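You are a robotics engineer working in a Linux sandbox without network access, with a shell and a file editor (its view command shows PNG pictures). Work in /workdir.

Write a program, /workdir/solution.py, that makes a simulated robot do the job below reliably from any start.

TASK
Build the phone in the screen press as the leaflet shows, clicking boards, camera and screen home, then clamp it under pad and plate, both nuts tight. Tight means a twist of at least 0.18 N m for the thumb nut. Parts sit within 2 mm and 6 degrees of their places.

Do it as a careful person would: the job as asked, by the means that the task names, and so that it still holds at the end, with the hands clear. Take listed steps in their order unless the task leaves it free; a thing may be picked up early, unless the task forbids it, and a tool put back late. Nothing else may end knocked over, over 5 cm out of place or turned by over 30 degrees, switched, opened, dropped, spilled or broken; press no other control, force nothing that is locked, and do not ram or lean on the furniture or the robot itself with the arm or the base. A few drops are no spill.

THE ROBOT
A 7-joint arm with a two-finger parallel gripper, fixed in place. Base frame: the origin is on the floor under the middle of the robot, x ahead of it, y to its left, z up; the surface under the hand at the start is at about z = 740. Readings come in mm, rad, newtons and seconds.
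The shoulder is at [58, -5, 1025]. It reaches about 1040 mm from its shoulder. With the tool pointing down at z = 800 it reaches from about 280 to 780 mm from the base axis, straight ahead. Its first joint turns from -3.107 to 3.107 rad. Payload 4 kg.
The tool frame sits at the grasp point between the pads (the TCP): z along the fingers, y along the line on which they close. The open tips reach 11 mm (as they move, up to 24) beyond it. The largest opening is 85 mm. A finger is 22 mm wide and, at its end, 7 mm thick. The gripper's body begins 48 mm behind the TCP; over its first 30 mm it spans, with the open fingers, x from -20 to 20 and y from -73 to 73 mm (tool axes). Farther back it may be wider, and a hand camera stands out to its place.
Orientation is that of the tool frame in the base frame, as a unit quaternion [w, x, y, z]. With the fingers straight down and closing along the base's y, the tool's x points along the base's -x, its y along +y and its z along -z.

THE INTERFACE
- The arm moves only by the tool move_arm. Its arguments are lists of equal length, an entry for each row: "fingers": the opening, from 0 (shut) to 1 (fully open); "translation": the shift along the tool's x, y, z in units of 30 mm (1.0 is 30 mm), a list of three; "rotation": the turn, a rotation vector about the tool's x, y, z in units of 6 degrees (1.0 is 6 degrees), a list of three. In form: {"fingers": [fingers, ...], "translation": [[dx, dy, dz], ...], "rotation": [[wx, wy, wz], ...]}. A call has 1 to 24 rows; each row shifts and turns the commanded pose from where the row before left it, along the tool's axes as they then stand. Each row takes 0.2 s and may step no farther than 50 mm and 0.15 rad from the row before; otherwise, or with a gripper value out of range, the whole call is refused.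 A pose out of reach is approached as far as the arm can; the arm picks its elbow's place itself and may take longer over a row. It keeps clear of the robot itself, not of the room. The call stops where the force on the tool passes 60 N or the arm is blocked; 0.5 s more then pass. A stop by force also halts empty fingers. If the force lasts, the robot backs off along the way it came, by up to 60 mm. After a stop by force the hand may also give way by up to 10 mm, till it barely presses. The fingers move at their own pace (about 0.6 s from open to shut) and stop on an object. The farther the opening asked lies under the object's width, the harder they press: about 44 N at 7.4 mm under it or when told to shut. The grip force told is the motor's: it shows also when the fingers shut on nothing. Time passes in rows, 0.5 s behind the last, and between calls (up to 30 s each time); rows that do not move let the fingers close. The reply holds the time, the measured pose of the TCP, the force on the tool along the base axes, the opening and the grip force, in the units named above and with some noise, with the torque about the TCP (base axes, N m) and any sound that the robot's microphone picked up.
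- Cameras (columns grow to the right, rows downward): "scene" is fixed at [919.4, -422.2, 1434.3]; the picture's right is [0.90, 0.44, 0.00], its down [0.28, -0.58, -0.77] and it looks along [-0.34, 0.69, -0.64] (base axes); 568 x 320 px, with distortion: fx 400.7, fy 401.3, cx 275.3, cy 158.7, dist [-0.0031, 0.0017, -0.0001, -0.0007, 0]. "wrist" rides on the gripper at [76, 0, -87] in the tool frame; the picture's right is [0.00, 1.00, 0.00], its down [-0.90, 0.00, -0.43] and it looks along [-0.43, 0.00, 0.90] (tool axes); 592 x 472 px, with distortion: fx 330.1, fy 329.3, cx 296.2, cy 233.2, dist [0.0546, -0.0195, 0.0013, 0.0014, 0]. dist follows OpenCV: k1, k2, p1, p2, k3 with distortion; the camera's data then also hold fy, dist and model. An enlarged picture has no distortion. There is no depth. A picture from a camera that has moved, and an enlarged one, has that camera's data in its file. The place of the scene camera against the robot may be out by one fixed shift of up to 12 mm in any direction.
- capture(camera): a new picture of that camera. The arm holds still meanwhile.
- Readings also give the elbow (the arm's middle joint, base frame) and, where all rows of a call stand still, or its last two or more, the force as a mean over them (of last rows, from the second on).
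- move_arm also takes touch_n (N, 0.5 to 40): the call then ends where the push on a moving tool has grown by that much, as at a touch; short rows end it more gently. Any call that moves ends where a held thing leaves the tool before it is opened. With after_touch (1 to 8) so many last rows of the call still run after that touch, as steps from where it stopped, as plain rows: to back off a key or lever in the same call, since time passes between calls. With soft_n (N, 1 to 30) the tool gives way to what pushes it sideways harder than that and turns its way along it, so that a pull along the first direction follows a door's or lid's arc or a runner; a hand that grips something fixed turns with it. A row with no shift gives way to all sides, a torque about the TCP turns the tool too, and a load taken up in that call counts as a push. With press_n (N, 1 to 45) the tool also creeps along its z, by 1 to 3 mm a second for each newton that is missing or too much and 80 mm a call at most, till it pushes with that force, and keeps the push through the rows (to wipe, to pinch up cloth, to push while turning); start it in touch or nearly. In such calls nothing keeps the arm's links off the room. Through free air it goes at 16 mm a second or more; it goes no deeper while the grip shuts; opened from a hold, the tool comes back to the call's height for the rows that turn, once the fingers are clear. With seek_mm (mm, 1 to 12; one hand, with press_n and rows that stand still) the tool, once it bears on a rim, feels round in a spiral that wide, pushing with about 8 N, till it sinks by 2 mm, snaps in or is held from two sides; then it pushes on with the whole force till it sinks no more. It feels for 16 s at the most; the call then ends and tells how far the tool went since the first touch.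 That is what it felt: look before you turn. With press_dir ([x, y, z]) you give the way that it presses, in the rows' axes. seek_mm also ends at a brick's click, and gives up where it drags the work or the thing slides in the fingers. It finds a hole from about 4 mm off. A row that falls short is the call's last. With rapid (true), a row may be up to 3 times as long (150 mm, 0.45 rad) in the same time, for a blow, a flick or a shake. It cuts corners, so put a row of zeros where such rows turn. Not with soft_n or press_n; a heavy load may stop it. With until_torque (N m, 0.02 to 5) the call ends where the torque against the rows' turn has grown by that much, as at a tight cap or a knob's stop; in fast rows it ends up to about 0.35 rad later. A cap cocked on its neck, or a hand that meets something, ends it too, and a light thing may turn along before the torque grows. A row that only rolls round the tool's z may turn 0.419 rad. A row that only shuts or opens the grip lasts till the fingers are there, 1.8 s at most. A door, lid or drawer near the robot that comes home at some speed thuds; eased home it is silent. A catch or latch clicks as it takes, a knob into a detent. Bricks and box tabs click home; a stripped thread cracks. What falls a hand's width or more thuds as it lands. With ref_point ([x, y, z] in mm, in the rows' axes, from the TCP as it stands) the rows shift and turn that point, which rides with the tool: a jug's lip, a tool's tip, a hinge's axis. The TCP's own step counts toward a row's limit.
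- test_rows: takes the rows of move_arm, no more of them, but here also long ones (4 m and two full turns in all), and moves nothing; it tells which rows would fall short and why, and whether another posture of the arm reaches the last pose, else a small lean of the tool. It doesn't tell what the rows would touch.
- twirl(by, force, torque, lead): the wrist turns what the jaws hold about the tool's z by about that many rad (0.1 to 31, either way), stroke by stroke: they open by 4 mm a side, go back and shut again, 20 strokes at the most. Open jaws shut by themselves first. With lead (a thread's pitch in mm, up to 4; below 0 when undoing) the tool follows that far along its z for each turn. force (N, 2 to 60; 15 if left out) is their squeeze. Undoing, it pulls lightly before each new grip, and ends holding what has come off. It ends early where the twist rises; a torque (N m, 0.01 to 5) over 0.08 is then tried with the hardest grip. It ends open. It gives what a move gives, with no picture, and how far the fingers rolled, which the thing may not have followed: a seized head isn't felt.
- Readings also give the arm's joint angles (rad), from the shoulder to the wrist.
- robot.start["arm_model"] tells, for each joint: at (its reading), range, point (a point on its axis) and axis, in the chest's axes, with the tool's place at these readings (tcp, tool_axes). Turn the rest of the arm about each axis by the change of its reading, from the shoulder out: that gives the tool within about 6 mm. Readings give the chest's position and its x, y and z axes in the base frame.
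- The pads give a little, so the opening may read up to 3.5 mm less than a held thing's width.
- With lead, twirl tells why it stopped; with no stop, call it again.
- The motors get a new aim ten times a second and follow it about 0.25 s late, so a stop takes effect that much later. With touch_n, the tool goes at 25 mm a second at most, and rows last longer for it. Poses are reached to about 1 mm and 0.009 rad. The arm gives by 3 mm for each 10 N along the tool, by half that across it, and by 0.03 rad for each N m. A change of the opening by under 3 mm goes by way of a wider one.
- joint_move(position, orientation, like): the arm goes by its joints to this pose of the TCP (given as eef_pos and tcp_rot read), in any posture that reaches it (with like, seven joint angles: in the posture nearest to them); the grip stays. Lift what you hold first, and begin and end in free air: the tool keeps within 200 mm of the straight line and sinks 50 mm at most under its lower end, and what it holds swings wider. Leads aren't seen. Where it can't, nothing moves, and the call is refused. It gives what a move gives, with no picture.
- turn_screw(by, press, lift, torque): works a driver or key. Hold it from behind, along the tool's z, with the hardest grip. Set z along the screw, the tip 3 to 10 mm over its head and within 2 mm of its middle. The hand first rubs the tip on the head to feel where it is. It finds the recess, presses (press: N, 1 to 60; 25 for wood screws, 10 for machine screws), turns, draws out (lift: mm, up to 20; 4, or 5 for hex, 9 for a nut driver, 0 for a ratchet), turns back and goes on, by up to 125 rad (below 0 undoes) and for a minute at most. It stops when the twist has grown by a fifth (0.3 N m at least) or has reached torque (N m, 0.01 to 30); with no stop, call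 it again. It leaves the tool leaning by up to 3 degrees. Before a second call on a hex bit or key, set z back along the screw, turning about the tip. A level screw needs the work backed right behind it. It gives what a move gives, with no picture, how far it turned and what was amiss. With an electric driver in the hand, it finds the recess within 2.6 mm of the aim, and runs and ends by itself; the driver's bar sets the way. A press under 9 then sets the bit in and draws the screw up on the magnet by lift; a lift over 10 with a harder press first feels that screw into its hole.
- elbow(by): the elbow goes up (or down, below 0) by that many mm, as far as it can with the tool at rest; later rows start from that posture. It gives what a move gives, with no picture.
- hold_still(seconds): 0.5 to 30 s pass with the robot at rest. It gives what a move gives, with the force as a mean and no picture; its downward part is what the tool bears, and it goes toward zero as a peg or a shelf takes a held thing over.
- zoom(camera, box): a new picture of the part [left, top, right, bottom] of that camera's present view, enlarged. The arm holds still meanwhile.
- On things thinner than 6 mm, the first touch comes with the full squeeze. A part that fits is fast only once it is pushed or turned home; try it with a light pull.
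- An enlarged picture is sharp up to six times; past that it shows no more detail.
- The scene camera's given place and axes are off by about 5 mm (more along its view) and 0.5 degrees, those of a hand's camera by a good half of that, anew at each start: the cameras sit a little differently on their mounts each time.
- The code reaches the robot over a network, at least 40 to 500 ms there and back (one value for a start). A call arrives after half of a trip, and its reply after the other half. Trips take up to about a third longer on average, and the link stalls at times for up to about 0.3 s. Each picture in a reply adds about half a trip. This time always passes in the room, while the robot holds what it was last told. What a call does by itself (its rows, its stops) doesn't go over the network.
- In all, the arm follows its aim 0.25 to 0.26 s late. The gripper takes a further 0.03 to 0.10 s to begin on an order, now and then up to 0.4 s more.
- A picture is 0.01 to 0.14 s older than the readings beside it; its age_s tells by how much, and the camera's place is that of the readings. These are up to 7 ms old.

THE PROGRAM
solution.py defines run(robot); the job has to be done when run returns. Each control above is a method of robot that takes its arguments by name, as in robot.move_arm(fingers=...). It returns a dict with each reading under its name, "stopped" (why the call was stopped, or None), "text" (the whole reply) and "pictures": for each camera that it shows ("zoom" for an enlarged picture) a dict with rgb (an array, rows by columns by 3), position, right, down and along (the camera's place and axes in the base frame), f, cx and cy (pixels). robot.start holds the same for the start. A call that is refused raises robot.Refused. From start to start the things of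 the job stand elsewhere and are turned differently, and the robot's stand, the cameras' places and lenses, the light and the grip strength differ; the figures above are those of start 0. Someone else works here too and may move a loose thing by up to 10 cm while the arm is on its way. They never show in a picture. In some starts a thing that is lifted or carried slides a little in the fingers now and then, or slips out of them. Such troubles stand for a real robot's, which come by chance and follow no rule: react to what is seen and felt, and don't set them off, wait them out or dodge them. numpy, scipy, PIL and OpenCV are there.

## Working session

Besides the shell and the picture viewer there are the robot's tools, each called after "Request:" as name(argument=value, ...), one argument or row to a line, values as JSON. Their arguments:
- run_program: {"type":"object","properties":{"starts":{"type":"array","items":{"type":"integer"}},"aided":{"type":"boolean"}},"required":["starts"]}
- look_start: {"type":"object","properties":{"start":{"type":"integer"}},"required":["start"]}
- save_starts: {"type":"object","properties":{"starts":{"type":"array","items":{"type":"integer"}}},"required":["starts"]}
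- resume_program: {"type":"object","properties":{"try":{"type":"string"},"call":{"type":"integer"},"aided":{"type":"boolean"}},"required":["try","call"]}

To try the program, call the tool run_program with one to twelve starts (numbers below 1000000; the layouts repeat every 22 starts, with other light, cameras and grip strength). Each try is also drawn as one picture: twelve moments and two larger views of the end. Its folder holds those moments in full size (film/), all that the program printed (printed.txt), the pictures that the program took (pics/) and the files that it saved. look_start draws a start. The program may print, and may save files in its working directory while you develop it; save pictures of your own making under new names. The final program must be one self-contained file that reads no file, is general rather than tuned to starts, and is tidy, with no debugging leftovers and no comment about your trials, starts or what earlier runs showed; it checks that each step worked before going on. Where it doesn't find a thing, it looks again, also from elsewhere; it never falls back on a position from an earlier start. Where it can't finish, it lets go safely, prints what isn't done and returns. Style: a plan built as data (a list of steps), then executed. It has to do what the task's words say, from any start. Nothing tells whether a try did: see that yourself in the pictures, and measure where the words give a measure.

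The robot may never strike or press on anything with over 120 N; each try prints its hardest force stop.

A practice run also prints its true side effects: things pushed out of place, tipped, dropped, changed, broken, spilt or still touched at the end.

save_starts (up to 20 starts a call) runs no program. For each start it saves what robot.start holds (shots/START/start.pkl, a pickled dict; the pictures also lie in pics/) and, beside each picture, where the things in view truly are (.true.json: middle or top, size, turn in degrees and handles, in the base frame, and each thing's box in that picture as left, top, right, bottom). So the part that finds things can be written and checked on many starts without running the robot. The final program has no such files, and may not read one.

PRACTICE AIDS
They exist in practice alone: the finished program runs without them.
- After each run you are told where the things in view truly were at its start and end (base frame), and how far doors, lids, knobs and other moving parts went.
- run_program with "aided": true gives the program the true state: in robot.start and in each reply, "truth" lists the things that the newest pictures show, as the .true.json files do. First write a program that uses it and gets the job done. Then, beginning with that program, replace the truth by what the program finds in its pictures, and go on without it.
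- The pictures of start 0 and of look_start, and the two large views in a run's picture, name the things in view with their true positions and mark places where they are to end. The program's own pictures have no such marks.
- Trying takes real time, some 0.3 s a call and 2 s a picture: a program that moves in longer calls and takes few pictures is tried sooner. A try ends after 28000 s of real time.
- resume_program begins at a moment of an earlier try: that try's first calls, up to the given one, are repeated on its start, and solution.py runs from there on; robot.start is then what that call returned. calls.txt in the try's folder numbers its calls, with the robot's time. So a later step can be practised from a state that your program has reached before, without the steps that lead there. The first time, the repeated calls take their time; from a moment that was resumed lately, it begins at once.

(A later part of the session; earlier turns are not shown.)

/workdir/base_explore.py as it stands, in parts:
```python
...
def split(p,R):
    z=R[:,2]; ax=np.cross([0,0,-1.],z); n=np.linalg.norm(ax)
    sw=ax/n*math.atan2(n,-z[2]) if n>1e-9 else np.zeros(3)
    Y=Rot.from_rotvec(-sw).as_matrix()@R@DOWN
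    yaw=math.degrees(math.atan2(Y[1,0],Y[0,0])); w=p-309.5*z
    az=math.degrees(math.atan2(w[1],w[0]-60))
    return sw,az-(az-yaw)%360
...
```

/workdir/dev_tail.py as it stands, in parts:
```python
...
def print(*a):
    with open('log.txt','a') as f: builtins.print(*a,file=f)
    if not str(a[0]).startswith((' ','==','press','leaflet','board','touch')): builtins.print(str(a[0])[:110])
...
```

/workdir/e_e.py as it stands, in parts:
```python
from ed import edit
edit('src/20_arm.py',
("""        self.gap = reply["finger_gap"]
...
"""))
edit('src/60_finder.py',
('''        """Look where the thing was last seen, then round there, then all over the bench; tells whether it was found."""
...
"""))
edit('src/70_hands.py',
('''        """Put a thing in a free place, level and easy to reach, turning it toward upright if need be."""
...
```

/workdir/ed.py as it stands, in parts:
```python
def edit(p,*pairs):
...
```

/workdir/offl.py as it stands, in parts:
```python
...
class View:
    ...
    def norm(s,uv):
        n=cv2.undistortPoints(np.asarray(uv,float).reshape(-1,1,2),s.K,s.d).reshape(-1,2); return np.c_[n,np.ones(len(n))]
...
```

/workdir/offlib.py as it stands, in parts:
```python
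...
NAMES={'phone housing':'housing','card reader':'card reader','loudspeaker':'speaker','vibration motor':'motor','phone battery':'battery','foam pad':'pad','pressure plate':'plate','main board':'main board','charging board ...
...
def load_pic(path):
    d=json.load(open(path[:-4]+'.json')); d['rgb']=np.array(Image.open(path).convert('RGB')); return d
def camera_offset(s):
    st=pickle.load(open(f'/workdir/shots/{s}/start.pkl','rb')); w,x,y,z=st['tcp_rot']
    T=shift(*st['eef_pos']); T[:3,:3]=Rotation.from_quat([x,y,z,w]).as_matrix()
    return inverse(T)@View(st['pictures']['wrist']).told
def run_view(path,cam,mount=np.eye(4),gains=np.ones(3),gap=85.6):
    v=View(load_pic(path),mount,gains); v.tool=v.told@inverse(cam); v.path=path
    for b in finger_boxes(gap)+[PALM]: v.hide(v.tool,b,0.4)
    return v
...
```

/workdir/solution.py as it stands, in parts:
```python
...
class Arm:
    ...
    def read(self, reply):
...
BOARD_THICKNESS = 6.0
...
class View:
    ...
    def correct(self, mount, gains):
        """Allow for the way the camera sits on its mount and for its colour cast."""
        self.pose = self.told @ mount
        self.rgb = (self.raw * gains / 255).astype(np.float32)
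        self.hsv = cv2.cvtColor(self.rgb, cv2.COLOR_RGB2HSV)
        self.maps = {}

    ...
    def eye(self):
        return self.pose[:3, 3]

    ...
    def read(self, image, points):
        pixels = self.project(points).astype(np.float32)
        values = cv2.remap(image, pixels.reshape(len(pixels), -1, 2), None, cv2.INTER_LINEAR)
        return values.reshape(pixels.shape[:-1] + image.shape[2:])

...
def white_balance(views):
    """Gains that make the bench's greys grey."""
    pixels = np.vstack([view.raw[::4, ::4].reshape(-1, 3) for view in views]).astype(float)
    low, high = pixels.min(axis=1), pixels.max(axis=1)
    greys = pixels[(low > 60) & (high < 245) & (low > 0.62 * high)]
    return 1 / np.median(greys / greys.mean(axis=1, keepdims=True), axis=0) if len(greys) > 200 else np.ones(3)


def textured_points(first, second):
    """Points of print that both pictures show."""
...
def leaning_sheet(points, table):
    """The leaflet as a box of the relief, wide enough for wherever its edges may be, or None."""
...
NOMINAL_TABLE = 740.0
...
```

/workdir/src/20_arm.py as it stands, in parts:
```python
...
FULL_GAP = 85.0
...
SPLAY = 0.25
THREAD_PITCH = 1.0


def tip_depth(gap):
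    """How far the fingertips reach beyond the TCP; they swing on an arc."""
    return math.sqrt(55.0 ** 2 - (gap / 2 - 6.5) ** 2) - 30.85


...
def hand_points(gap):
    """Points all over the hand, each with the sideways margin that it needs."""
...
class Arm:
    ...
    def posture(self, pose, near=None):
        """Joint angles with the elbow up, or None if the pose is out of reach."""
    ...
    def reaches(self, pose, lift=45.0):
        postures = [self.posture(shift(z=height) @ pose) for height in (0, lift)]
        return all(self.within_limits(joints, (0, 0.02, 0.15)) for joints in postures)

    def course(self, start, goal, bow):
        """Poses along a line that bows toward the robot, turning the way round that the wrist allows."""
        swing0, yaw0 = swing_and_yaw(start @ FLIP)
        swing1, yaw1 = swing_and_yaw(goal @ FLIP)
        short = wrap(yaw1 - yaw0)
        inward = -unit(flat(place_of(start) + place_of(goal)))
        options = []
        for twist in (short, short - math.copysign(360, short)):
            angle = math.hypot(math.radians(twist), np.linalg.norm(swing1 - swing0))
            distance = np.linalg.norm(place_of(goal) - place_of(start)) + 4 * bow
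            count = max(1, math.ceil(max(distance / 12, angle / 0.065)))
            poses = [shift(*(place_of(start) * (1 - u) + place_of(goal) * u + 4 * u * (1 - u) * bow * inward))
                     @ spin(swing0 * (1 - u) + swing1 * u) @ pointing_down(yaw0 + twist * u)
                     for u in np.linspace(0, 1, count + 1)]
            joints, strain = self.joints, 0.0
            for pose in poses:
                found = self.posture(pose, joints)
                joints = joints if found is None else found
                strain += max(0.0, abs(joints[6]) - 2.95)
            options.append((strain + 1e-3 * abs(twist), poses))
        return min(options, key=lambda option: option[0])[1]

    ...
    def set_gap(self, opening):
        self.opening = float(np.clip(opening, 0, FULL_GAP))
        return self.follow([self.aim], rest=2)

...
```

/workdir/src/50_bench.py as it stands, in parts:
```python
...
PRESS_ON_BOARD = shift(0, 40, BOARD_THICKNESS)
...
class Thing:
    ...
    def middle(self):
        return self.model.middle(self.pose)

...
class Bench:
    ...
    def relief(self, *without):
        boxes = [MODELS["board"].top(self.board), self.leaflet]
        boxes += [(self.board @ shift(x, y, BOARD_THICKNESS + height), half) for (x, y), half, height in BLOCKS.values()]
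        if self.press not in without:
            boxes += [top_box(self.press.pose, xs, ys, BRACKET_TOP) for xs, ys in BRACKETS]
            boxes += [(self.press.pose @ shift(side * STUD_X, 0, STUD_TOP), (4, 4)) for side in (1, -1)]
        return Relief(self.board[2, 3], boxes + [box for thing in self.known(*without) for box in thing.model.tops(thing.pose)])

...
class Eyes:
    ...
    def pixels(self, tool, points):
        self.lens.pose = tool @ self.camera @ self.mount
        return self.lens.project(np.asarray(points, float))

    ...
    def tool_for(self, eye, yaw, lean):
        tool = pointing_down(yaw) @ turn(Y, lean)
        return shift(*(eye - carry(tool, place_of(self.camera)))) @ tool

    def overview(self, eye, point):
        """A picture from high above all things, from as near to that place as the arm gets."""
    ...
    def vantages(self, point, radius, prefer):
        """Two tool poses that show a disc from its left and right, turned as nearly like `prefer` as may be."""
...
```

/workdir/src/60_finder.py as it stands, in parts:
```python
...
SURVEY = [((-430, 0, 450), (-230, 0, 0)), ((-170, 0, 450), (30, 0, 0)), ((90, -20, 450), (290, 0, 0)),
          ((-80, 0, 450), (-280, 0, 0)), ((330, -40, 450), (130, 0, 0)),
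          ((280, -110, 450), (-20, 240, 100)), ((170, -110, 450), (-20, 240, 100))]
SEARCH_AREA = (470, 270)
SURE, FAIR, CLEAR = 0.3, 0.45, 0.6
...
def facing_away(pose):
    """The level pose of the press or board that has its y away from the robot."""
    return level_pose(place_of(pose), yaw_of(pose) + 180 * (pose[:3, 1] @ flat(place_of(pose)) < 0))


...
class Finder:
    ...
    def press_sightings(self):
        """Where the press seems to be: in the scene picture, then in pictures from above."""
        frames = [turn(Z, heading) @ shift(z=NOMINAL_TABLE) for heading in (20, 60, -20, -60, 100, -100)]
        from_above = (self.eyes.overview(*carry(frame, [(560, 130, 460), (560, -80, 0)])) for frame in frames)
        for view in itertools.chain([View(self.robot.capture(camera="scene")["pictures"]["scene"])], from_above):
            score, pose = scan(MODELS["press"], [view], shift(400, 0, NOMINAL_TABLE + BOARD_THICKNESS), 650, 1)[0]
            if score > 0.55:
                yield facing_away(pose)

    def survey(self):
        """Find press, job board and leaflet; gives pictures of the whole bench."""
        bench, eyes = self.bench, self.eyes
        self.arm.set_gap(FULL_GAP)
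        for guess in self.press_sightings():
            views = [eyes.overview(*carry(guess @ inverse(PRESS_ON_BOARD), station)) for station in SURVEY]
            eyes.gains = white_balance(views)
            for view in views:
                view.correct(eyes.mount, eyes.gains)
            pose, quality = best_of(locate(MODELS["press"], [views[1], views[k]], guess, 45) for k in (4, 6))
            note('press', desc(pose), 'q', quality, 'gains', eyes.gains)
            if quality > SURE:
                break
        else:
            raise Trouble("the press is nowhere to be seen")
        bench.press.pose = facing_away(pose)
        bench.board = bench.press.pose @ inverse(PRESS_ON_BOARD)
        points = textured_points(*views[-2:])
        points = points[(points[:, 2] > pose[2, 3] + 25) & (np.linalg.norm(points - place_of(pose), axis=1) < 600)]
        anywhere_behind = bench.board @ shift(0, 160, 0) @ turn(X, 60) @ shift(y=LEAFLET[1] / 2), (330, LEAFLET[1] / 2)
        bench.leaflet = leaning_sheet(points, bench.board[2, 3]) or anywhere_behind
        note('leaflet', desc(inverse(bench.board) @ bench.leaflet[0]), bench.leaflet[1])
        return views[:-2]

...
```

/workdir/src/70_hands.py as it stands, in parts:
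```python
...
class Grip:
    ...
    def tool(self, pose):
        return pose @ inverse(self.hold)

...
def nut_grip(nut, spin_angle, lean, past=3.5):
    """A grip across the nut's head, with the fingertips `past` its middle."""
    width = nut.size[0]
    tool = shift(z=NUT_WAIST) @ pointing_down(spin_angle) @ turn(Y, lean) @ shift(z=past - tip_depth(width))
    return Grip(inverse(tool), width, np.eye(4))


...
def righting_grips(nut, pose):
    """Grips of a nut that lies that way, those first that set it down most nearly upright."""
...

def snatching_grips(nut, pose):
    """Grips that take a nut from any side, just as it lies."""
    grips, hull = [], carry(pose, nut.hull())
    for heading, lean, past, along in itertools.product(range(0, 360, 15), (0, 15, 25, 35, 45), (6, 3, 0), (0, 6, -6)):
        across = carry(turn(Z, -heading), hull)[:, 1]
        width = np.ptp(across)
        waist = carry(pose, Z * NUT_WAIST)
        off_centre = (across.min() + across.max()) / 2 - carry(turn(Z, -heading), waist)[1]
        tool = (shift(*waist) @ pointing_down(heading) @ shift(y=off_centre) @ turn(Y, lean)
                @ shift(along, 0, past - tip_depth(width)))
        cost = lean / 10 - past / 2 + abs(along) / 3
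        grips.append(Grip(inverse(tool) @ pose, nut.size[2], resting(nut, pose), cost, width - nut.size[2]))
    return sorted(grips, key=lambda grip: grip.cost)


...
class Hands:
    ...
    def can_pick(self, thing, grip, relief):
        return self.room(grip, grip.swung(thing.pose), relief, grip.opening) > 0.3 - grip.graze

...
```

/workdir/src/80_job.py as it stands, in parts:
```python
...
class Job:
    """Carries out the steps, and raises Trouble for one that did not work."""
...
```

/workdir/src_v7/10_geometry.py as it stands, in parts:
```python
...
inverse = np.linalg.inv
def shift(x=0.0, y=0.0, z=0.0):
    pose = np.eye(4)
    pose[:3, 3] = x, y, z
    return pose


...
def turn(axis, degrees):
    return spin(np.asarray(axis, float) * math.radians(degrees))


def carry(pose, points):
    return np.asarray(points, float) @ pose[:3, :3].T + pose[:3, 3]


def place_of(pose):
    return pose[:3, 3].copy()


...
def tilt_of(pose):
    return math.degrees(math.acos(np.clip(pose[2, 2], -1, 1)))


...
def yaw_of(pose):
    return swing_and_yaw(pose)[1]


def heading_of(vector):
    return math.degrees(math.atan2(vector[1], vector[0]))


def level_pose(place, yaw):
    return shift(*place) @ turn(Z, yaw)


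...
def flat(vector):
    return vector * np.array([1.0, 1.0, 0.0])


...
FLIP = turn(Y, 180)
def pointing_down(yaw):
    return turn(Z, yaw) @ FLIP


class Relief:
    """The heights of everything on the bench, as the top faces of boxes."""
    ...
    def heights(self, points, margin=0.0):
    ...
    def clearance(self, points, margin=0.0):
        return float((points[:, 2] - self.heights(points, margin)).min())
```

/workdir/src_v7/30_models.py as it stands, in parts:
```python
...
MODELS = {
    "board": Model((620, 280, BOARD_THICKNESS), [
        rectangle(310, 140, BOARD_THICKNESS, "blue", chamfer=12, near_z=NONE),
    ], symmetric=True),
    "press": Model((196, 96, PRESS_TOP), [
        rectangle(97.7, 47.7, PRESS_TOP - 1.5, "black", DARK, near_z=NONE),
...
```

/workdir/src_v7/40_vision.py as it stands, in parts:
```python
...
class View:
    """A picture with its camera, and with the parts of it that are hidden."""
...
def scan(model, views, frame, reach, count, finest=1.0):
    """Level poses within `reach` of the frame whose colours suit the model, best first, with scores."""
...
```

```bash
cd /workdir && cat > t_new.py <<'E'
from offlib import *
import sys
class R:
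    def __init__(s,st): s.start=st
def truths(s):
    T={}
    for f in ('scene','wrist'):
        for t in json.load(open(f'shots/{s}/pics/000_{f}.true.json'))['things']: T[(t['name'],tuple(t['centre']))]=t
    return list(T.values())
if __name__=='__main__':
  for s in map(int,sys.argv[1:]):
    st=pickle.load(open(f'shots/{s}/start.pkl','rb')); T=truths(s)
    plate=[t for t in T if t['name']=='pressure plate']
    board=level_pose((*plate[0]['centre'][:2],740),-45)@shift(0,90) if plate else None
    press=board@PRESS_ON_BOARD
    sc=scan(MODELS['press'],[View(st['pictures']['scene'])],shift(400,0,746),650,3)
    print(s,'press',place_of(press).round(),'scene',[(round(q,2),round(np.linalg.norm(flat(place_of(p)-place_of(press))))) for q,p in sc], 'hand',st['eef_pos'])
    print('    ',[(NAMES[t['name']],round(np.hypot(*t['centre'][:2])),carry(inverse(board),t['centre'])[:2].round().tolist(),t['tilt']) for t in T if NAMES.get(t['name']) in('nut','pad','housing','battery','main board')])
E
(./py t_new.py 10 11 14 15 16 > a1.txt 2>&1 & ./py t_new.py 17 18 19 20 21 > a2.txt 2>&1; wait); cat a1.txt a2.txt; ./py - <<'E'
from offlib import *
v=View(load_pic('runs/034_start11/pics/002_scene.png')); print([(round(q,2),place_of(p).round(),yaw_of(p)) for q,p in scan(MODELS['press'],[v],shift(400,0,746),650,3)])
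ims=[cv2.imread(f'runs/034_start11/pics/{n}.png') for n in ('002_scene','009_scene')]
cv2.imwrite('v/m1.png',np.hstack(ims))
E
```

```text
10 press [576. 343. 746.] scene [(0.82, 21), (0.55, 89), (0.52, 17)] hand [332.3, 359.2, 1002.1]
     [('housing', 690, [-182.0, 80.0], 0), ('battery', 476, [-173.0, -134.0], 12), ('pad', 796, [325.0, 18.0], 8), ('main board', 433, [-82.0, -185.0], 0), ('nut', 973, [261.0, 266.0], 0), ('nut', 766, [136.0, 95.0], 0)]
11 press [541. 449. 746.] scene [(0.26, 65), (0.23, 256), (0.23, 160)] hand [459.6, -17.8, 1024.8]
     [('housing', 762, [-205.0, 90.0], 0), ('battery', 707, [-284.0, 12.0], 13), ('pad', 684, [317.0, -93.0], 6), ('main board', 491, [-49.0, -169.0], 0), ('nut', 574, [206.0, -154.0], 0), ('nut', 904, [207.0, 202.0], 0)]
14 press [576. 272. 746.] scene [(0.75, 13), (0.52, 110), (0.49, 18)] hand [451.1, 303.0, 1026.8]
     [('housing', 651, [-205.0, 91.0], 0), ('battery', 590, [-187.0, 30.0], 0), ('pad', 859, [252.0, 162.0], 4), ('main board', 380, [-180.0, -181.0], 0), ('nut', 722, [-13.0, 133.0], 0), ('nut', 549, [185.0, -183.0], 0)]
15 press [612. 308. 746.] scene [(0.78, 16), (0.52, 107), (0.5, 20)] hand [471.2, 270.6, 1033.4]
     [('housing', 509, [-316.0, -112.0], 8), ('battery', 575, [-233.0, -36.0], 4), ('pad', 818, [178.0, 107.0], 0), ('main board', 737, [-240.0, 126.0], 0), ('nut', 655, [274.0, -174.0], 0), ('nut', 520, [69.0, -175.0], 0)]
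16 press [612. 237. 746.] scene [(0.76, 9), (0.52, 108), (0.48, 18)] hand [455.3, 63.6, 1086.7]
     [('housing', 653, [-205.0, 90.0], 0), ('battery', 596, [-266.0, 36.0], 8), ('pad', 808, [325.0, -7.0], 5), ('main board', 677, [-129.0, 103.0], 11), ('nut', 519, [52.0, -149.0], 0), ('nut', 569, [151.0, -172.0], 0)]
17 press [541. 378. 746.] scene [(0.7, 10), (0.52, 94), (0.46, 1)] hand [421.9, 183.3, 1016.2]
     [('housing', 706, [-206.0, 90.0], 0), ('battery', 497, [-237.0, -127.0], 15), ('pad', 772, [247.0, 72.0], 0), ('main board', 629, [-265.0, 1.0], 0), ('nut', 719, [303.0, -26.0], 0), ('nut', 491, [62.0, -152.0], 50)]
18 press [612. 237. 746.] scene [(0.72, 25), (0.51, 79), (0.48, 19)] hand [364.7, 280.2, 1005.3]
     [('housing', 398, [-293.0, -164.0], 7), ('battery', 440, [-279.0, -120.0], 2), ('pad', 636, [233.0, -164.0], 6), ('main board', 552, [129.0, -174.0], 0), ('nut', 903, [243.0, 186.0], 0), ('nut', 743, [284.0, -60.0], 0)]
19 press [470. 308. 746.] scene [(0.71, 29), (0.5, 131), (0.48, 24)] hand [542.0, 38.4, 989.1]
     [('housing', 607, [-204.0, 90.0], 0), ('battery', 549, [-328.0, -4.0], 7), ('pad', 692, [221.0, 95.0], 0), ('main board', 649, [-13.0, 131.0], 0), ('nut', 758, [346.0, 92.0], 0), ('nut', 653, [281.0, 10.0], 0)]
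20 press [506. 414. 746.] scene [(0.77, 12), (0.54, 102), (0.5, 13)] hand [376.2, 264.6, 1095.7]
     [('housing', 714, [-205.0, 90.0], 0), ('battery', 447, [-83.0, -164.0], 7), ('pad', 814, [260.0, 136.0], 0), ('main board', 468, [-214.0, -167.0], 0), ('nut', 761, [88.0, 135.0], 0), ('nut', 502, [135.0, -150.0], 50)]
21 press [612. 308. 746.] scene [(0.76, 15), (0.53, 94), (0.47, 19)] hand [325.7, 324.7, 1076.4]
     [('housing', 700, [-205.0, 90.0], 0), ('battery', 472, [-291.0, -144.0], 10), ('pad', 718, [303.0, -113.0], 0), ('main board', 603, [-229.0, -8.0], 0), ('nut', 824, [211.0, 95.0], 0), ('nut', 762, [141.0, 63.0], 0)]
[(0.26, array([486., 414., 746.]), -40.0), (0.23, array([300., 537., 746.]), -75.0), (0.23, array([386., 491., 746.]), -29.999999999999996)]
```

View /workdir/v/m1.png

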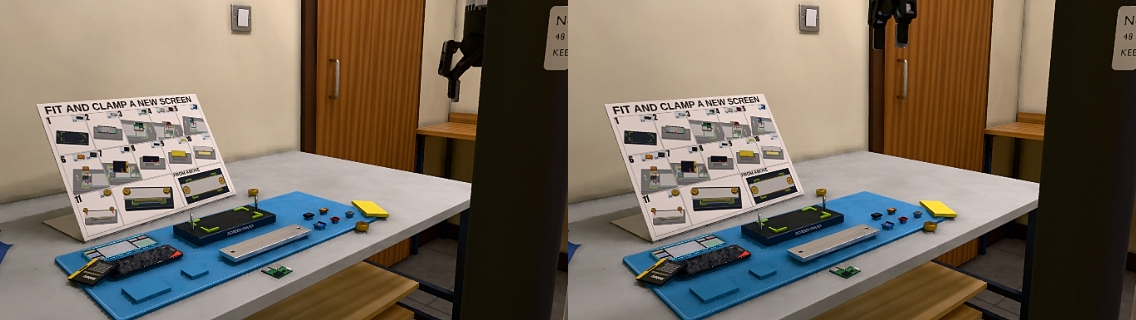

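```bash
cd /workdir && cat > t_r.py <<'E'
from t_new import *
class Fake:
    def __init__(s,st): s.start=st
def mk(s):
    st=pickle.load(open(f'shots/{s}/start.pkl','rb')); job=Job(Fake(st)); arm=job.arm
    def follow(poses,rest=0,**o):
        J=[]; j=arm.joints
        for p in poses:
            f=arm.posture(p,j); J.append(f); j=j if f is None else f
        arm.joints=j; arm.aim=arm.pose=poses[-1]
        ok=[f for f in J if f is not None]
        print('   rows',len(poses),'none',len(J)-len(ok),'end',place_of(poses[-1]).round(),j.round(2),'max',np.abs(ok).max(axis=0).round(2),'minbend',np.min([f[3] for f in ok]).round(2))
        return dict(stopped=None,text='')
    arm.follow=follow; job.eyes.snap=lambda *a:None
    return st,job
if __name__=='__main__':
    st,job=mk(11); print(st['joint angles'],st['arm_model']['range'],job.arm.shoulder,job.arm.links)
    for h in (20,60,-20,-60,100,-100):
        print(h); job.eyes.overview(*carry(turn(Z,h)@shift(z=740),[(560,130,460),(560,-80,0)]))
    st,job=mk(11); board=level_pose((513,421,740),-45); print('survey')
    for station in SURVEY: job.eyes.overview(*carry(board,station))
    for s,b,c in ((10,(548,315),(920,318)),(11,(513,421),(802,417))):
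        st,job=mk(s); B=job.bench; B.board=level_pose((*b,740),-45); B.press.pose=B.board@PRESS_ON_BOARD
        print('shoulder',job.arm.shoulder,job.arm.links)
        for hw in (210,240,300):
            lf=level_pose((720,538,873),-48) if s==10 else level_pose((690,620,873),-45)
            B.leaflet=(lf@turn(X,60)@shift(z=4),(hw,161))
            nut=B.things['nut 2']; nut.pose=level_pose((*c,740),0); nut.grounded=True
            try: V=job.eyes.vantages(nut.middle,38,pointing_down(-135)); print(hw,'vantage',[(place_of(p).round(),round(tilt_of(p@FLIP))) for p in V])
            except Trouble as e: print(hw,e)
            rel=B.relief(nut)
            print('   under leaflet',Relief(0,[B.leaflet]).heights(nut.middle[None]))
            G=righting_grips(nut.model,nut.pose)+snatching_grips(nut.model,nut.pose)
            reach=[g for g in G if job.arm.reaches(g.tool(nut.pose))]
            ok=[g for g in reach if job.hands.can_pick(nut,g,rel)]
            print('   grips',len(G),len(reach),len(ok),sorted({round(tilt_of(g.tool(nut.pose)@FLIP)) for g in ok}))
E
./py t_r.py; python - <<'E'
import json,glob,numpy as np
P=sorted(glob.glob('/workdir/runs/034_start10/pics/*_zoom.json'),key=lambda p:int(p.split('/')[-1].split('_')[0]))
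n=0
for p in P:
    d=json.load(open(p)); q=np.array([920,318,748])-d['position']; z=q@d['along']; u=q@d['right']/z*d['f']+d['cx']; v=q@d['down']/z*d['f']+d['cy']
    if 0<u<592 and 0<v<472 and n<10: n+=1; print(p[-14:],round(u),round(v),round(d['f']),d['position'])
E
```

```text
[2.192, -0.876, 1.356, 1.674, 0.853, 1.669, 2.302] [[-3.05433, 3.05433], [-2.19911, 2.19911], [-3.05433, 3.05433], [0.03491, 2.53073], [-3.05433, 3.05433], [-2.04204, 2.04204], [-3.05433, 3.05433]] [  60.    -0.2 1024.8] [420.78 314.34 309.5 ]
20
   rows 15 none 0 end [ 508.  243. 1112.] [-0.49  0.48  0.    1.01 -0.02  1.64  1.43] max [0.49 0.48 0.   1.65 0.02 1.64 3.19] minbend 1.01
60
   rows 11 none 0 end [ 233.  512. 1112.] [-1.24  0.57  0.    0.86 -0.02  1.7   1.38] max [1.24 0.57 0.   1.11 0.02 1.7  1.43] minbend 0.86
-20
   rows 21 none 0 end [ 545. -140. 1112.] [ 0.29  0.47  0.    1.03 -0.02  1.64  1.51] max [1.22 0.55 0.   1.48 0.02 1.69 1.54] minbend 0.9
-60
   rows 11 none 0 end [ 327. -458. 1112.] [ 1.05  0.54  0.    0.91 -0.02  1.69  1.57] max [1.05 0.54 0.   1.14 0.02 1.69 1.58] minbend 0.91
100
   rows 31 none 0 end [-151.  542. 1112.] [-1.93  0.72  0.    0.6  -0.02  1.82  1.38] max [1.93 0.72 0.   2.03 0.02 1.82 2.34] minbend 0.6
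-100
   rows 31 none 0 end [ -43. -561. 1112.] [ 1.76  0.68  0.    0.67 -0.02  1.79  1.58] max [3.08 0.68 0.   1.93 0.02 1.79 1.9 ] minbend 0.67
survey
   rows 21 none 0 end [ 239.  582. 1099.] [-1.24  0.87  0.    0.35 -0.06  1.95  1.89] max [1.24 0.87 0.   1.69 0.06 1.95 3.19] minbend 0.35
   rows 7 none 0 end [ 435.  473. 1101.] [-0.88  0.81  0.    0.46 -0.03  1.88  1.61] max [1.23 0.85 0.   0.51 0.06 1.93 1.88] minbend 0.38
   rows 7 none 0 end [ 602.  287. 1103.] [-0.49  0.87  0.    0.31 -0.    1.96  2.1 ] max [0.83 0.87 0.   0.52 0.03 1.96 2.1 ] minbend 0.31
   rows 28 none 0 end [ 391.  516. 1101.] [-1.01  0.88  0.    0.3   0.02  1.96 -1.94] max [1.01 0.88 0.   0.54 0.02 1.96 2.03] minbend 0.3
   rows 11 none 0 end [ 639.  216. 1100.] [-0.38  0.9   0.    0.27  0.05  1.97 -1.64] max [0.96 0.9  0.   0.61 0.05 1.97 1.91] minbend 0.27
   rows 5 none 0 end [ 641.  253. 1148.] [-0.19  0.72  0.    0.58 -0.46  1.69 -1.93] max [0.34 0.86 0.   0.58 0.46 1.92 1.93] minbend 0.33
   rows 3 none 0 end [ 585.  323. 1140.] [-0.4   0.55  0.    0.88 -0.31  1.45 -2.26] max [0.4  0.67 0.   0.88 0.42 1.61 2.26] minbend 0.68
shoulder [  60.2    0.  1024.7] [420.77 314.51 309.5 ]
210 there is no place from which to look
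   under leaflet [0.]
   grips 1647 76 5 [45]
240 there is no place from which to look
   under leaflet [0.]
   grips 1647 76 0 []
300 there is no place from which to look
   under leaflet [883.46]
   grips 1647 76 0 []
shoulder [  60.    -0.2 1024.8] [420.78 314.34 309.5 ]
210 vantage [(array([788., 338., 814.]), 15), (array([727., 444., 814.]), 15)]
   under leaflet [0.]
   grips 1647 177 0 []
240 vantage [(array([788., 338., 814.]), 15), (array([727., 444., 814.]), 15)]
   under leaflet [769.55]
   grips 1647 177 0 []
300 vantage [(array([788., 338., 814.]), 15), (array([727., 444., 814.]), 15)]
   under leaflet [769.55]
   grips 1647 177 0 []
/316_zoom.json 0 60 560 [837.2, 233.4, 1065.4]
1442_zoom.json 2 61 561 [838.2, 234.0, 1066.1]
1601_zoom.json 1 62 559 [836.3, 233.1, 1064.7]
2239_zoom.json 0 60 560 [836.5, 233.5, 1065.8]
```

```bash
cd /workdir && python - <<'E'
import pickle,glob
for s in range(22):
    try: print(s,pickle.load(open(f'shots/{s}/start.pkl','rb'))['joint angles'])
    except Exception as e: print(s,'-')
E
cat > x_jm.py <<'E'

def run(robot):
    job=Job(robot); arm=job.arm
    def jm(pose):
        like=arm.posture(pose); x,y,z,w=Rotation.from_matrix(pose[:3,:3]).as_quat()
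        try:
            r=robot.joint_move(position=place_of(pose).tolist(),orientation=[w,x,y,z],like=like.tolist())
            arm.read(r); arm.aim=arm.pose; print('moved',like.round(2),arm.joints,r['stopped'],r['time'],r['text'][:200].replace('\n',' | '))
        except robot.Refused as e: print('refused',like.round(2),e)
    for pose in (shift(450,0,1120)@pointing_down(-90),shift(330,0,1150)@pointing_down(-90)):
        jm(pose)
        if arm.joints[1]>-0.1 and abs(arm.joints[2])<0.5: break
    try:
        views=[job.eyes.overview(*carry(level_pose((513,421,740),-45),st)) for st in SURVEY]
        print('survey ok',arm.joints)
    except Trouble as e: print(e,arm.joints)
    raise SystemError('end of experiment')
E
cp final_v1.py solution.py; cat x_jm.py >> solution.py
cat > t_far2.py <<'E'
from t_r import *
st,job=mk(10)
P=sorted(glob.glob('runs/034_start10/pics/*_wrist.png'),key=lambda p:int(os.path.basename(p).split('_')[0]))[1:8]
cam=camera_offset(10); views=[run_view(p,cam) for p in P]; gains=white_balance(views)
for v in views: v.correct(np.eye(4),gains)
board=level_pose((548,315,740),-45); pose=board@PRESS_ON_BOARD
points=textured_points(*views[-2:]); points=points[(points[:,2]>pose[2,3]+25)&(np.linalg.norm(points-place_of(pose),axis=1)<600)]
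lf=leaning_sheet(points,740); print(place_of(lf[0]).round(),yaw_of(lf[0]),tilt_of(lf[0]),lf[1],len(points))
pickle.dump(lf,open('lf10.pkl','wb'))
for area in ((470,270),(470,320)):
    print([(round(q,2),carry(inverse(board),place_of(p))[:2].round().tolist()) for q,p in scan(MODELS['nut'],views[:5],board@shift(z=8),area,6,2.0)])
print(carry(inverse(lf[0]),(920,318,748)))
E
./py t_far2.py
```

```text
0 [-0.414, 0.634, -0.946, 1.415, 0.515, 1.353, 2.592]
1 [-0.607, 0.421, -1.028, 1.45, 0.358, 1.47, 2.724]
2 [1.166, 0.309, -0.009, 1.496, 0.003, 1.337, 1.967]
3 [1.121, 0.293, -0.026, 1.443, 0.007, 1.405, 1.995]
4 [-0.541, 0.443, -1.117, 1.597, 0.405, 1.356, 2.517]
5 [0.562, 0.497, -0.185, 1.396, 0.093, 1.258, 2.388]
6 [1.326, 0.311, 0.017, 1.368, -0.005, 1.464, 1.833]
7 [0.976, 0.246, 0.002, 1.655, 0.0, 1.241, 2.166]
8 [-0.473, 0.452, -1.059, 1.456, 0.394, 1.461, 2.557]
9 [-0.363, 0.311, 0.454, 1.34, -0.134, 1.52, -2.339]
10 [0.859, 0.379, -0.086, 1.534, 0.033, 1.23, 2.19]
11 [2.192, -0.876, 1.356, 1.674, 0.853, 1.669, 2.302]
12 -
13 -
14 [0.583, 0.466, -0.12, 1.316, 0.054, 1.363, 2.44]
15 [0.403, 0.471, -0.29, 1.306, 0.133, 1.384, 2.454]
16 [-0.592, 0.393, -1.105, 1.463, 0.349, 1.501, 2.634]
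17 [-0.038, 0.337, -0.684, 1.632, 0.222, 1.251, 2.452]
18 [0.648, 0.295, -0.124, 1.646, 0.038, 1.203, 2.363]
19 [-0.454, 0.632, -0.932, 1.424, 0.508, 1.34, 2.641]
20 [0.494, 0.251, -0.267, 1.415, 0.066, 1.482, 2.382]
21 [0.867, 0.26, -0.019, 1.456, 0.005, 1.426, 2.255]
[705. 521. 874.] -48.43805542724507 59.956799531846514 (np.float64(219.11877629214058), 161.0) 301
[(0.96, [136.0, 90.0]), (0.9, [260.0, 252.0]), (0.86, [142.0, 206.0]), (0.83, [22.0, 210.0]), (0.81, [-174.0, 264.0]), (0.79, [-128.0, 254.0])]
[(0.96, [136.0, 90.0]), (0.9, [260.0, 252.0]), (0.86, [142.0, 206.0]), (0.83, [22.0, 210.0]), (0.81, [-174.0, 264.0]), (0.8, [122.0, 314.0])]
[294.29 -96.31 -86.03]
```

Request:
run_program(
  starts=[33],
  aided=true,
)

```text
start 33: the program crashed; ended at 32 s after 16 calls; force stops 0; side effects: none; picture: runs/036_start33/film.png
truly, at the start (base frame, mm): phone housing middle [431.0, 629.0, 749.0], turned -45.0 degrees; card reader middle [615.0, 184.0, 756.0], turned -45.0 degrees; loudspeaker middle [601.0, 276.0, 756.0], turned -45.0 degrees; vibration motor middle [636.0, 240.0, 756.0], turned -45.0 degrees; phone battery middle [320.0, 630.0, 755.0], turned 62.0 degrees; foam pad middle [671.0, 131.0, 749.0], turned -171.0 degrees; pressure plate middle [449.0, 357.0, 757.0], turned -45.0 degrees; main board middle [358.0, 336.0, 743.0], turned 141.0 degrees; charging board middle [544.0, 255.0, 756.0], turned -45.0 degrees; selfie camera middle [580.0, 219.0, 756.0], turned -45.0 degrees; new screen middle [369.0, 567.0, 753.0], turned -45.0 degrees; thumb nut middle [549.0, 166.0, 748.0], turned 9.0 degrees; thumb nut middle [802.0, 417.0, 748.0], turned 41.0 degrees; blue job board middle [513.0, 421.0, 746.0], turned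 -45.0 degrees; screen press middle [541.0, 449.0, 773.0], turned -45.0 degrees
truly, at the end (base frame, mm): phone housing middle [431.0, 629.0, 749.0], turned -45.0 degrees; card reader middle [615.0, 184.0, 756.0], turned -45.0 degrees; loudspeaker middle [601.0, 276.0, 756.0], turned -45.0 degrees; vibration motor middle [636.0, 240.0, 756.0], turned -45.0 degrees; phone battery middle [320.0, 630.0, 755.0], turned 62.0 degrees; foam pad middle [671.0, 131.0, 749.0], turned -171.0 degrees; pressure plate middle [449.0, 357.0, 757.0], turned -45.0 degrees; main board middle [358.0, 336.0, 743.0], turned 141.0 degrees; charging board middle [544.0, 255.0, 756.0], turned -45.0 degrees; selfie camera middle [580.0, 219.0, 756.0], turned -45.0 degrees; new screen middle [369.0, 567.0, 753.0], turned -45.0 degrees; thumb nut middle [549.0, 166.0, 748.0], turned 9.0 degrees; thumb nut middle [802.0, 417.0, 748.0], turned 41.0 degrees; screen press middle [541.0, 449.0, 773.0], turned -45.0 degrees; blue job board middle [513.0, 421.0, 746.0], turned -45.0 degrees
moved [0.   0.18 0.   1.42 0.   1.54 1.57] [ 0.038  0.18   0.052  1.417 -0.009  1.545  1.583] None 3.0 time: 3.0 | eef_pos: [450.1, -0.7, 1120.6] | tcp_rot: [0.0, 0.708, 0.706, -0.001] | contact_force: [0.6, -0.3, 0.8] | wrist_torque: [0.0, -0.01, 0.01] | finger_gap: 85.0 | finger_force: 0.0 | joint angles: [0.038, 
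survey ok [ 0.419  0.548  0.047  0.892 -0.34   1.45  -2.238]
Traceback (most recent call last):
  File "solution.py", line 2447, in run
    raise SystemError('end of experiment')
SystemError: end of experiment
```

```bash
cd /workdir && cp final_v1.py solution.py && cat > e_g.py <<'E'
from ed import edit
edit('src/20_arm.py',
("""    def course(self, start, goal, bow):
""","""    def unwind(self):
        \"\"\"If the upper arm leans backward, go by the joints to the posture that all moves are planned for.\"\"\"
        if self.joints[1] < 0:
            x, y, z, w = Rotation.from_matrix(HOME[:3, :3]).as_quat()
            self.read(self.robot.joint_move(position=place_of(HOME).tolist(), orientation=[w, x, y, z],
                                            like=self.posture(HOME).tolist()))
            self.aim = self.pose

    def course(self, start, goal, bow):
"""),
("""THREAD_PITCH = 1.0
""","""THREAD_PITCH = 1.0
HOME = shift(450, 0, 1120) @ pointing_down(-90)
"""))
edit('src/60_finder.py',
("""        \"\"\"Where the press seems to be: in the scene picture, then in pictures from above.\"\"\"
        frames = [turn(Z, heading) @ shift(z=NOMINAL_TABLE) for heading in (20, 60, -20, -60, 100, -100)]
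        from_above = (self.eyes.overview(*carry(frame, [(560, 130, 460), (560, -80, 0)])) for frame in frames)
        for view in itertools.chain([View(self.robot.capture(camera="scene")["pictures"]["scene"])], from_above):
            score, pose = scan(MODELS["press"], [view], shift(400, 0, NOMINAL_TABLE + BOARD_THICKNESS), 650, 1)[0]
            if score > 0.55:
                yield facing_away(pose)
""","""        \"\"\"Where the press seems to be: in the scene picture, then in pictures from above, first of the likeliest place.\"\"\"
        def likeliest(view):
            return scan(MODELS["press"], [view], shift(400, 0, NOMINAL_TABLE + BOARD_THICKNESS), 650, 1)[0]

        score, pose = likeliest(View(self.robot.capture(camera="scene")["pictures"]["scene"]))
        if score > 0.55:
            yield facing_away(pose)
        for heading in (heading_of(place_of(pose)), 20, 60, -20, -60, 100, -100):
            frame = turn(Z, heading) @ shift(z=NOMINAL_TABLE)
            score, pose = likeliest(self.eyes.overview(*carry(frame, [(560, 130, 460), (560, -80, 0)])))
            if score > 0.55:
                yield facing_away(pose)
"""),
("""        self.arm.set_gap(FULL_GAP)
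        for guess in""","""        self.arm.set_gap(FULL_GAP)
        self.arm.unwind()
        for guess in"""),
("[(560, 130, 460), (560, -80, 0)]","[(470, 0, 460), (680, 0, 0)]"),
("SEARCH_AREA = (470, 270)","SEARCH_AREA = (470, 300)"))
E
python e_g.py; cat > t_far3.py <<'E'
from t_r import *
import time
def leaflet(run,s,lay,b,first):
    P=sorted(glob.glob(f'runs/{run}_start{s}/pics/*_wrist.png'),key=lambda p:int(os.path.basename(p).split('_')[0]))[first:first+7]
    cam=camera_offset(lay); views=[run_view(p,cam) for p in P]; gains=white_balance(views)
    for v in views: v.correct(np.eye(4),gains)
    board=level_pose((*b,740),-45); pose=board@PRESS_ON_BOARD
    print('press from above',[(round(q,2),round(np.linalg.norm(place_of(p)-place_of(pose)))) for v in [run_view(p,cam) for p in P[:3]] for q,p in scan(MODELS['press'],[v],shift(400,0,746),650,1)])
    points=textured_points(*views[-2:]); points=points[(points[:,2]>pose[2,3]+25)&(np.linalg.norm(points-place_of(pose),axis=1)<600)]
    lf=leaning_sheet(points,740); print(place_of(lf[0]).round(),yaw_of(lf[0]),tilt_of(lf[0]),lf[1],len(points))
    print([(round(q,2),carry(inverse(board),place_of(p))[:2].round().tolist()) for q,p in scan(MODELS['nut'],views[:5],board@shift(z=8),(470,300),6,2.0)])
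    return lf
if __name__=='__main__':
    pickle.dump(leaflet('036',33,11,(513,421),1),open('lf11.pkl','wb'))
    for s in (10,11,14,18,20,21):
        print(s,[(t['centre'],t['size'],t['yaw']) for t in truths(s) if 'leaflet' in t['name']])
    st,job=mk(11)
    for h in (40,20,60,-20,-60,100,-100): job.eyes.overview(*carry(turn(Z,h)@shift(z=740),[(470,0,460),(680,0,0)]))
E
./py t_far3.py
cat > t_far4.py <<'E'
from t_r import *
import time
for s,b,c in ((10,(548,315),(920,318)),(11,(513,421),(802,417))):
    st,job=mk(s); B=job.bench; B.board=level_pose((*b,740),-45); B.press.pose=B.board@PRESS_ON_BOARD
    B.leaflet=pickle.load(open(f'lf{s}.pkl','rb'))
    nut=B.things['nut 2']; nut.pose=level_pose((*c,740),0); nut.grounded=True
    print(s,'in leaflet frame',carry(inverse(B.leaflet[0]),nut.middle),B.leaflet[1])
    for r,aside in ((38,0),(30,0),(45,70)):
        t=time.time()
        try: V=job.eyes.vantages(nut.middle,r,pointing_down(-135+aside)); print('vantage',[(place_of(p).round(),round(tilt_of(p@FLIP))) for p in V],round(time.time()-t,1))
        except Trouble as e: print(e)
    rel=B.relief(nut)
    print('   under leaflet',Relief(0,[B.leaflet]).heights(nut.middle[None]))
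    for n,G in (('right',righting_grips(nut.model,nut.pose)),('snatch',snatching_grips(nut.model,nut.pose))):
        reach=[g for g in G if job.arm.reaches(g.tool(nut.pose))]
        room=[job.hands.room(g,nut.pose,rel,g.opening) for g in reach]
        ok=[g for g,r in zip(reach,room) if r>0.3]
        print('   grips',n,len(G),len(reach),len(ok),np.round(sorted(room)[-5:],1),sorted({(round(tilt_of(g.tool(nut.pose)@FLIP)),round(heading_of(g.tool(nut.pose)[:3,2])),round(g.tool(nut.pose)[2,0],1)) for g in ok}))
E
./py t_far4.py; sed -n '/^class Relief/,/^$^$/p' src/10_geometry.py | head -50
```

```text
press from above [(0.64, 6), (0.53, 4), (0.54, 118)]
[678. 645. 875.] -37.69171667301012 60.00794100306905 (np.float64(226.22683675486132), 161.0) 313
[(0.95, [208.0, -152.0]), (0.93, [208.0, 192.0]), (0.9, [150.0, 262.0]), (0.81, [32.0, 248.0]), (0.79, [-276.0, 40.0]), (0.78, [-298.0, 30.0])]
10 []
11 []
14 [([689.0, 521.0, 873.0], [420.0, 193.0, 265.0], -55.0)]
18 []
20 []
21 []
   rows 48 none 0 end [ 210.  176. 1149.] [-1.04 -0.48  0.    1.93  0.13  1.32 -3.49] max [1.04 0.48 0.   1.95 0.13 1.33 3.49] minbend 1.58
   rows 46 none 0 end [ 258.   94. 1149.] [-0.55 -0.52  0.    1.95  0.08  1.33  2.93] max [1.03 0.52 0.   1.95 0.13 1.34 3.35] minbend 1.93
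   rows 6 none 0 end [ 137.  237. 1149.] [-1.44 -0.43  0.    1.91  0.15  1.3   2.74] max [1.44 0.52 0.   1.95 0.15 1.37 2.91] minbend 1.91
   rows 15 none 0 end [ 258.  -94. 1149.] [ 0.55 -0.52  0.    1.95 -0.08  1.33  3.35] max [1.39 0.61 0.   1.95 0.15 1.52 3.35] minbend 1.92
   rows 6 none 0 end [ 137. -237. 1149.] [ 1.44 -0.43  0.    1.91 -0.15  1.3   3.55] max [1.44 0.52 0.   1.95 0.15 1.37 3.55] minbend 1.91
   rows 28 none 0 end [ -48.  270. 1149.] [-2.09 -0.33  0.    1.86  0.13  1.24  2.78] max [3.02 0.68 0.   1.92 0.15 1.99 3.88] minbend 1.86
   rows 28 none 0 end [ -48. -270. 1149.] [ 2.09 -0.33  0.    1.86 -0.14  1.24 -2.78] max [3.11 0.55 0.   1.88 0.14 1.74 2.78] minbend 1.86
10 in leaflet frame [294.29 -96.31 -86.03] (np.float64(219.11877629214058), 161.0)
there is no place from which to look
there is no place from which to look
there is no place from which to look
   under leaflet [0.]
   grips right 567 30 0 [-91.4 -91.4 -48.7 -48.7 -48.7] []
   grips snatch 1080 46 0 [-94.2 -91.5 -91.1 -88.4 -85.3] []
11 in leaflet frame [ 237.03 -161.93   27.47] (np.float64(226.22683675486132), 161.0)
vantage [(array([788., 338., 814.]), 15), (array([727., 444., 814.]), 15)] 0.0
vantage [(array([788., 338., 814.]), 15), (array([727., 444., 814.]), 15)] 0.0
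vantage [(array([776., 315., 814.]), 15), (array([697., 409., 814.]), 15)] 0.0
   under leaflet [0.]
   grips right 567 59 27 [1.9 1.9 1.9 1.9 1.9] [(28, 0, np.float64(-0.5)), (28, 0, np.float64(0.5)), (28, 12, np.float64(-0.5)), (28, 12, np.float64(0.5)), (28, 24, np.float64(0.5)), (28, 36, np.float64(0.5)), (28, 48, np.float64(-0.5)), (28, 48, np.float64(0.5)), (28, 60, np.float64(-0.5)), (28, 60, np.float64(0.5)), (36, 0, np.float64(-0.6)), (36, 0, np.float64(0.6)), (36, 12, np.float64(-0.6)), (36, 12, np.float64(0.6)), (36, 24, np.float64(0.6)), (36, 36, np.float64(0.6)), (36, 48, np.float64(-0.6)), (36, 48, np.float64(0.6)), (36, 60, np.float64(-0.6)), (36, 60, np.float64(0.6)), (36, 72, np.float64(-0.6)), (36, 72, np.float64(0.6))]
   grips snatch 1080 118 71 [7.8 7.8 8.5 8.5 8.6] [(25, 0, np.float64(0.4)), (25, 15, np.float64(0.4)), (25, 30, np.float64(0.4)), (25, 45, np.float64(0.4)), (35, 0, np.float64(0.6)), (35, 15, np.float64(0.6)), (35, 30, np.float64(0.6)), (35, 45, np.float64(0.6)), (35, 60, np.float64(0.6)), (35, 75, np.float64(0.6)), (45, 0, np.float64(0.7)), (45, 60, np.float64(0.7)), (45, 75, np.float64(0.7))]
class Relief:
    """The heights of everything on the bench, as the top faces of boxes."""

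    def __init__(self, floor, boxes):
        """Each box is the pose of its top face's middle with half its length and width."""
        self.floor = floor
        self.poses = np.array([pose for pose, _ in boxes]).reshape(-1, 4, 4)
        self.halves = np.array([half for _, half in boxes], float).reshape(-1, 2)

    def heights(self, points, margin=0.0):
        if not len(self.poses):
            return np.full(len(points), self.floor)
        origin, axes = self.poses[:, :3, 3], self.poses[:, :3, :3]
        dx = points[:, 0, None] - origin[:, 0]
        dy = points[:, 1, None] - origin[:, 1]
        dz = -(dx * axes[:, 0, 2] + dy * axes[:, 1, 2]) / axes[:, 2, 2]
        inside, margin = True, np.reshape(margin, (-1, 1))
        for k in range(2):
            along = dx * axes[:, 0, k] + dy * axes[:, 1, k] + dz * axes[:, 2, k]
            inside = inside & (abs(along) < self.halves[:, k] + margin / axes[:, 2, 2] ** k)
        slope = np.hypot(axes[:, 0, 2], axes[:, 1, 2]) / axes[:, 2, 2]
        return np.where(inside, origin[:, 2] + dz + margin * slope, self.floor).max(axis=1, initial=self.floor)

    def clearance(self, points, margin=0.0):
        return float((points[:, 2] - self.heights(points, margin)).min())
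```

```bash
cd /workdir && cat > e_h.py <<'E'
from ed import edit
edit('src/60_finder.py',
("[(470, 0, 460), (680, 0, 0)]","[(560, 130, 460), (560, -80, 0)]"),
("""(560, -80, 0)])))
            if score > 0.55:""","""(560, -80, 0)])))
            if score > 0.45:"""),
("""            views = [eyes.overview(*carry(guess @ inverse(PRESS_ON_BOARD), station)) for station in SURVEY]
""","""            try:
                views = [eyes.overview(*carry(guess @ inverse(PRESS_ON_BOARD), station)) for station in SURVEY]
            except Trouble:
                continue
"""))
edit('src/70_hands.py',
("itertools.product(range(0, 360, 15), (0, 15, 25, 35, 45), (6, 3, 0), (0, 6, -6))","itertools.product(range(0, 360, 15), leans, (6, 3, 0), (0, 6, -6))"),
("def snatching_grips(nut, pose):","def snatching_grips(nut, pose, leans=(0, 15, 25, 35, 45)):"))
E
python e_h.py; cat > t_far5.py <<'E'
from t_r import *
st,job=mk(10); B=job.bench; B.board=level_pose((548,315,740),-45); B.press.pose=B.board@PRESS_ON_BOARD
B.leaflet=pickle.load(open('lf10.pkl','rb')); arm=job.arm; E=job.eyes
nut=B.things['nut 2']; nut.pose=level_pose((920,318,740),0); nut.grounded=True; rel=B.relief(nut)
for lean in (45,50,55,60,65):
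  for h in range(25,75,5):
    g=nut_grip(nut.model,h,0)
    tool=shift(920,318,751)@pointing_down(h)@turn(Y,lean)@shift(z=3-tip_depth(26.4))
    J=[arm.posture(shift(z=z)@tool) for z in (0,45)]
    if any(j is None for j in J): continue
    room=min(rel.clearance(carry(tool,p),m+1.2) for p,m in [hand_points(x) for x in (26.4,34.4)])
    print(lean,h,round(heading_of(tool[:3,2])),'reach',arm.reaches(tool),'bend',[round(j[5]*math.cos(j[4]),2) for j in J],J[0][3:].round(2),'room',round(room,1))
hand,margins=hand_points(85); rel=B.relief(); point=nut.middle
for lean,ahead,side,half in itertools.product((0,15,30,45,55,-15,-30),(0.3,0,-0.2,0.55,-0.5,0.9,1.3),(0,0.4,-0.4),(0.36,0.2)):
    offsets=170*np.array([(ahead,side+half,-1),(ahead,side-half,-1)])
    tool=E.tool_for(carry(FLIP,offsets[0]),0,lean); middle=E.pixels(tool,[(0,0,0)])[0,1]/E.frame[1]
    if not 0.18<middle<0.56: continue
    ok=[]
    for yaw in range(0,360,15):
        eyes=point+carry(pointing_down(yaw),offsets); poses=[E.tool_for(e,yaw,lean) for e in eyes]
        sights=np.vstack([np.linspace(point+Z*12,e,30)[6:] for e in eyes])
        if all(arm.reaches(p,10) for p in poses) and all(rel.clearance(carry(p,hand),margins+8)>10 for p in poses) and rel.clearance(sights)>0: ok.append(yaw)
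    if ok: print('view',lean,ahead,side,half,round(middle,2),ok)
E
./py t_far5.py
```

```text
view 30 -0.5 0 0.36 0.21 [225]
view 30 -0.5 0 0.2 0.21 [225]
view 30 -0.5 0.4 0.36 0.2 [210]
view 30 -0.5 0.4 0.2 0.2 [195, 210]
view 30 -0.5 -0.4 0.36 0.21 [225]
view 30 -0.5 -0.4 0.2 0.21 [225, 240]
view 45 -0.5 0.4 0.2 0.41 [225]
view 45 -0.5 -0.4 0.36 0.41 [240]
view 45 -0.5 -0.4 0.2 0.41 [240]
view -30 1.3 0 0.2 0.46 [45]
view -30 1.3 0.4 0.36 0.46 [45]
view -30 1.3 0.4 0.2 0.46 [45, 60]
view -30 1.3 -0.4 0.36 0.46 [0]
view -30 1.3 -0.4 0.2 0.46 [0, 30, 345]
```

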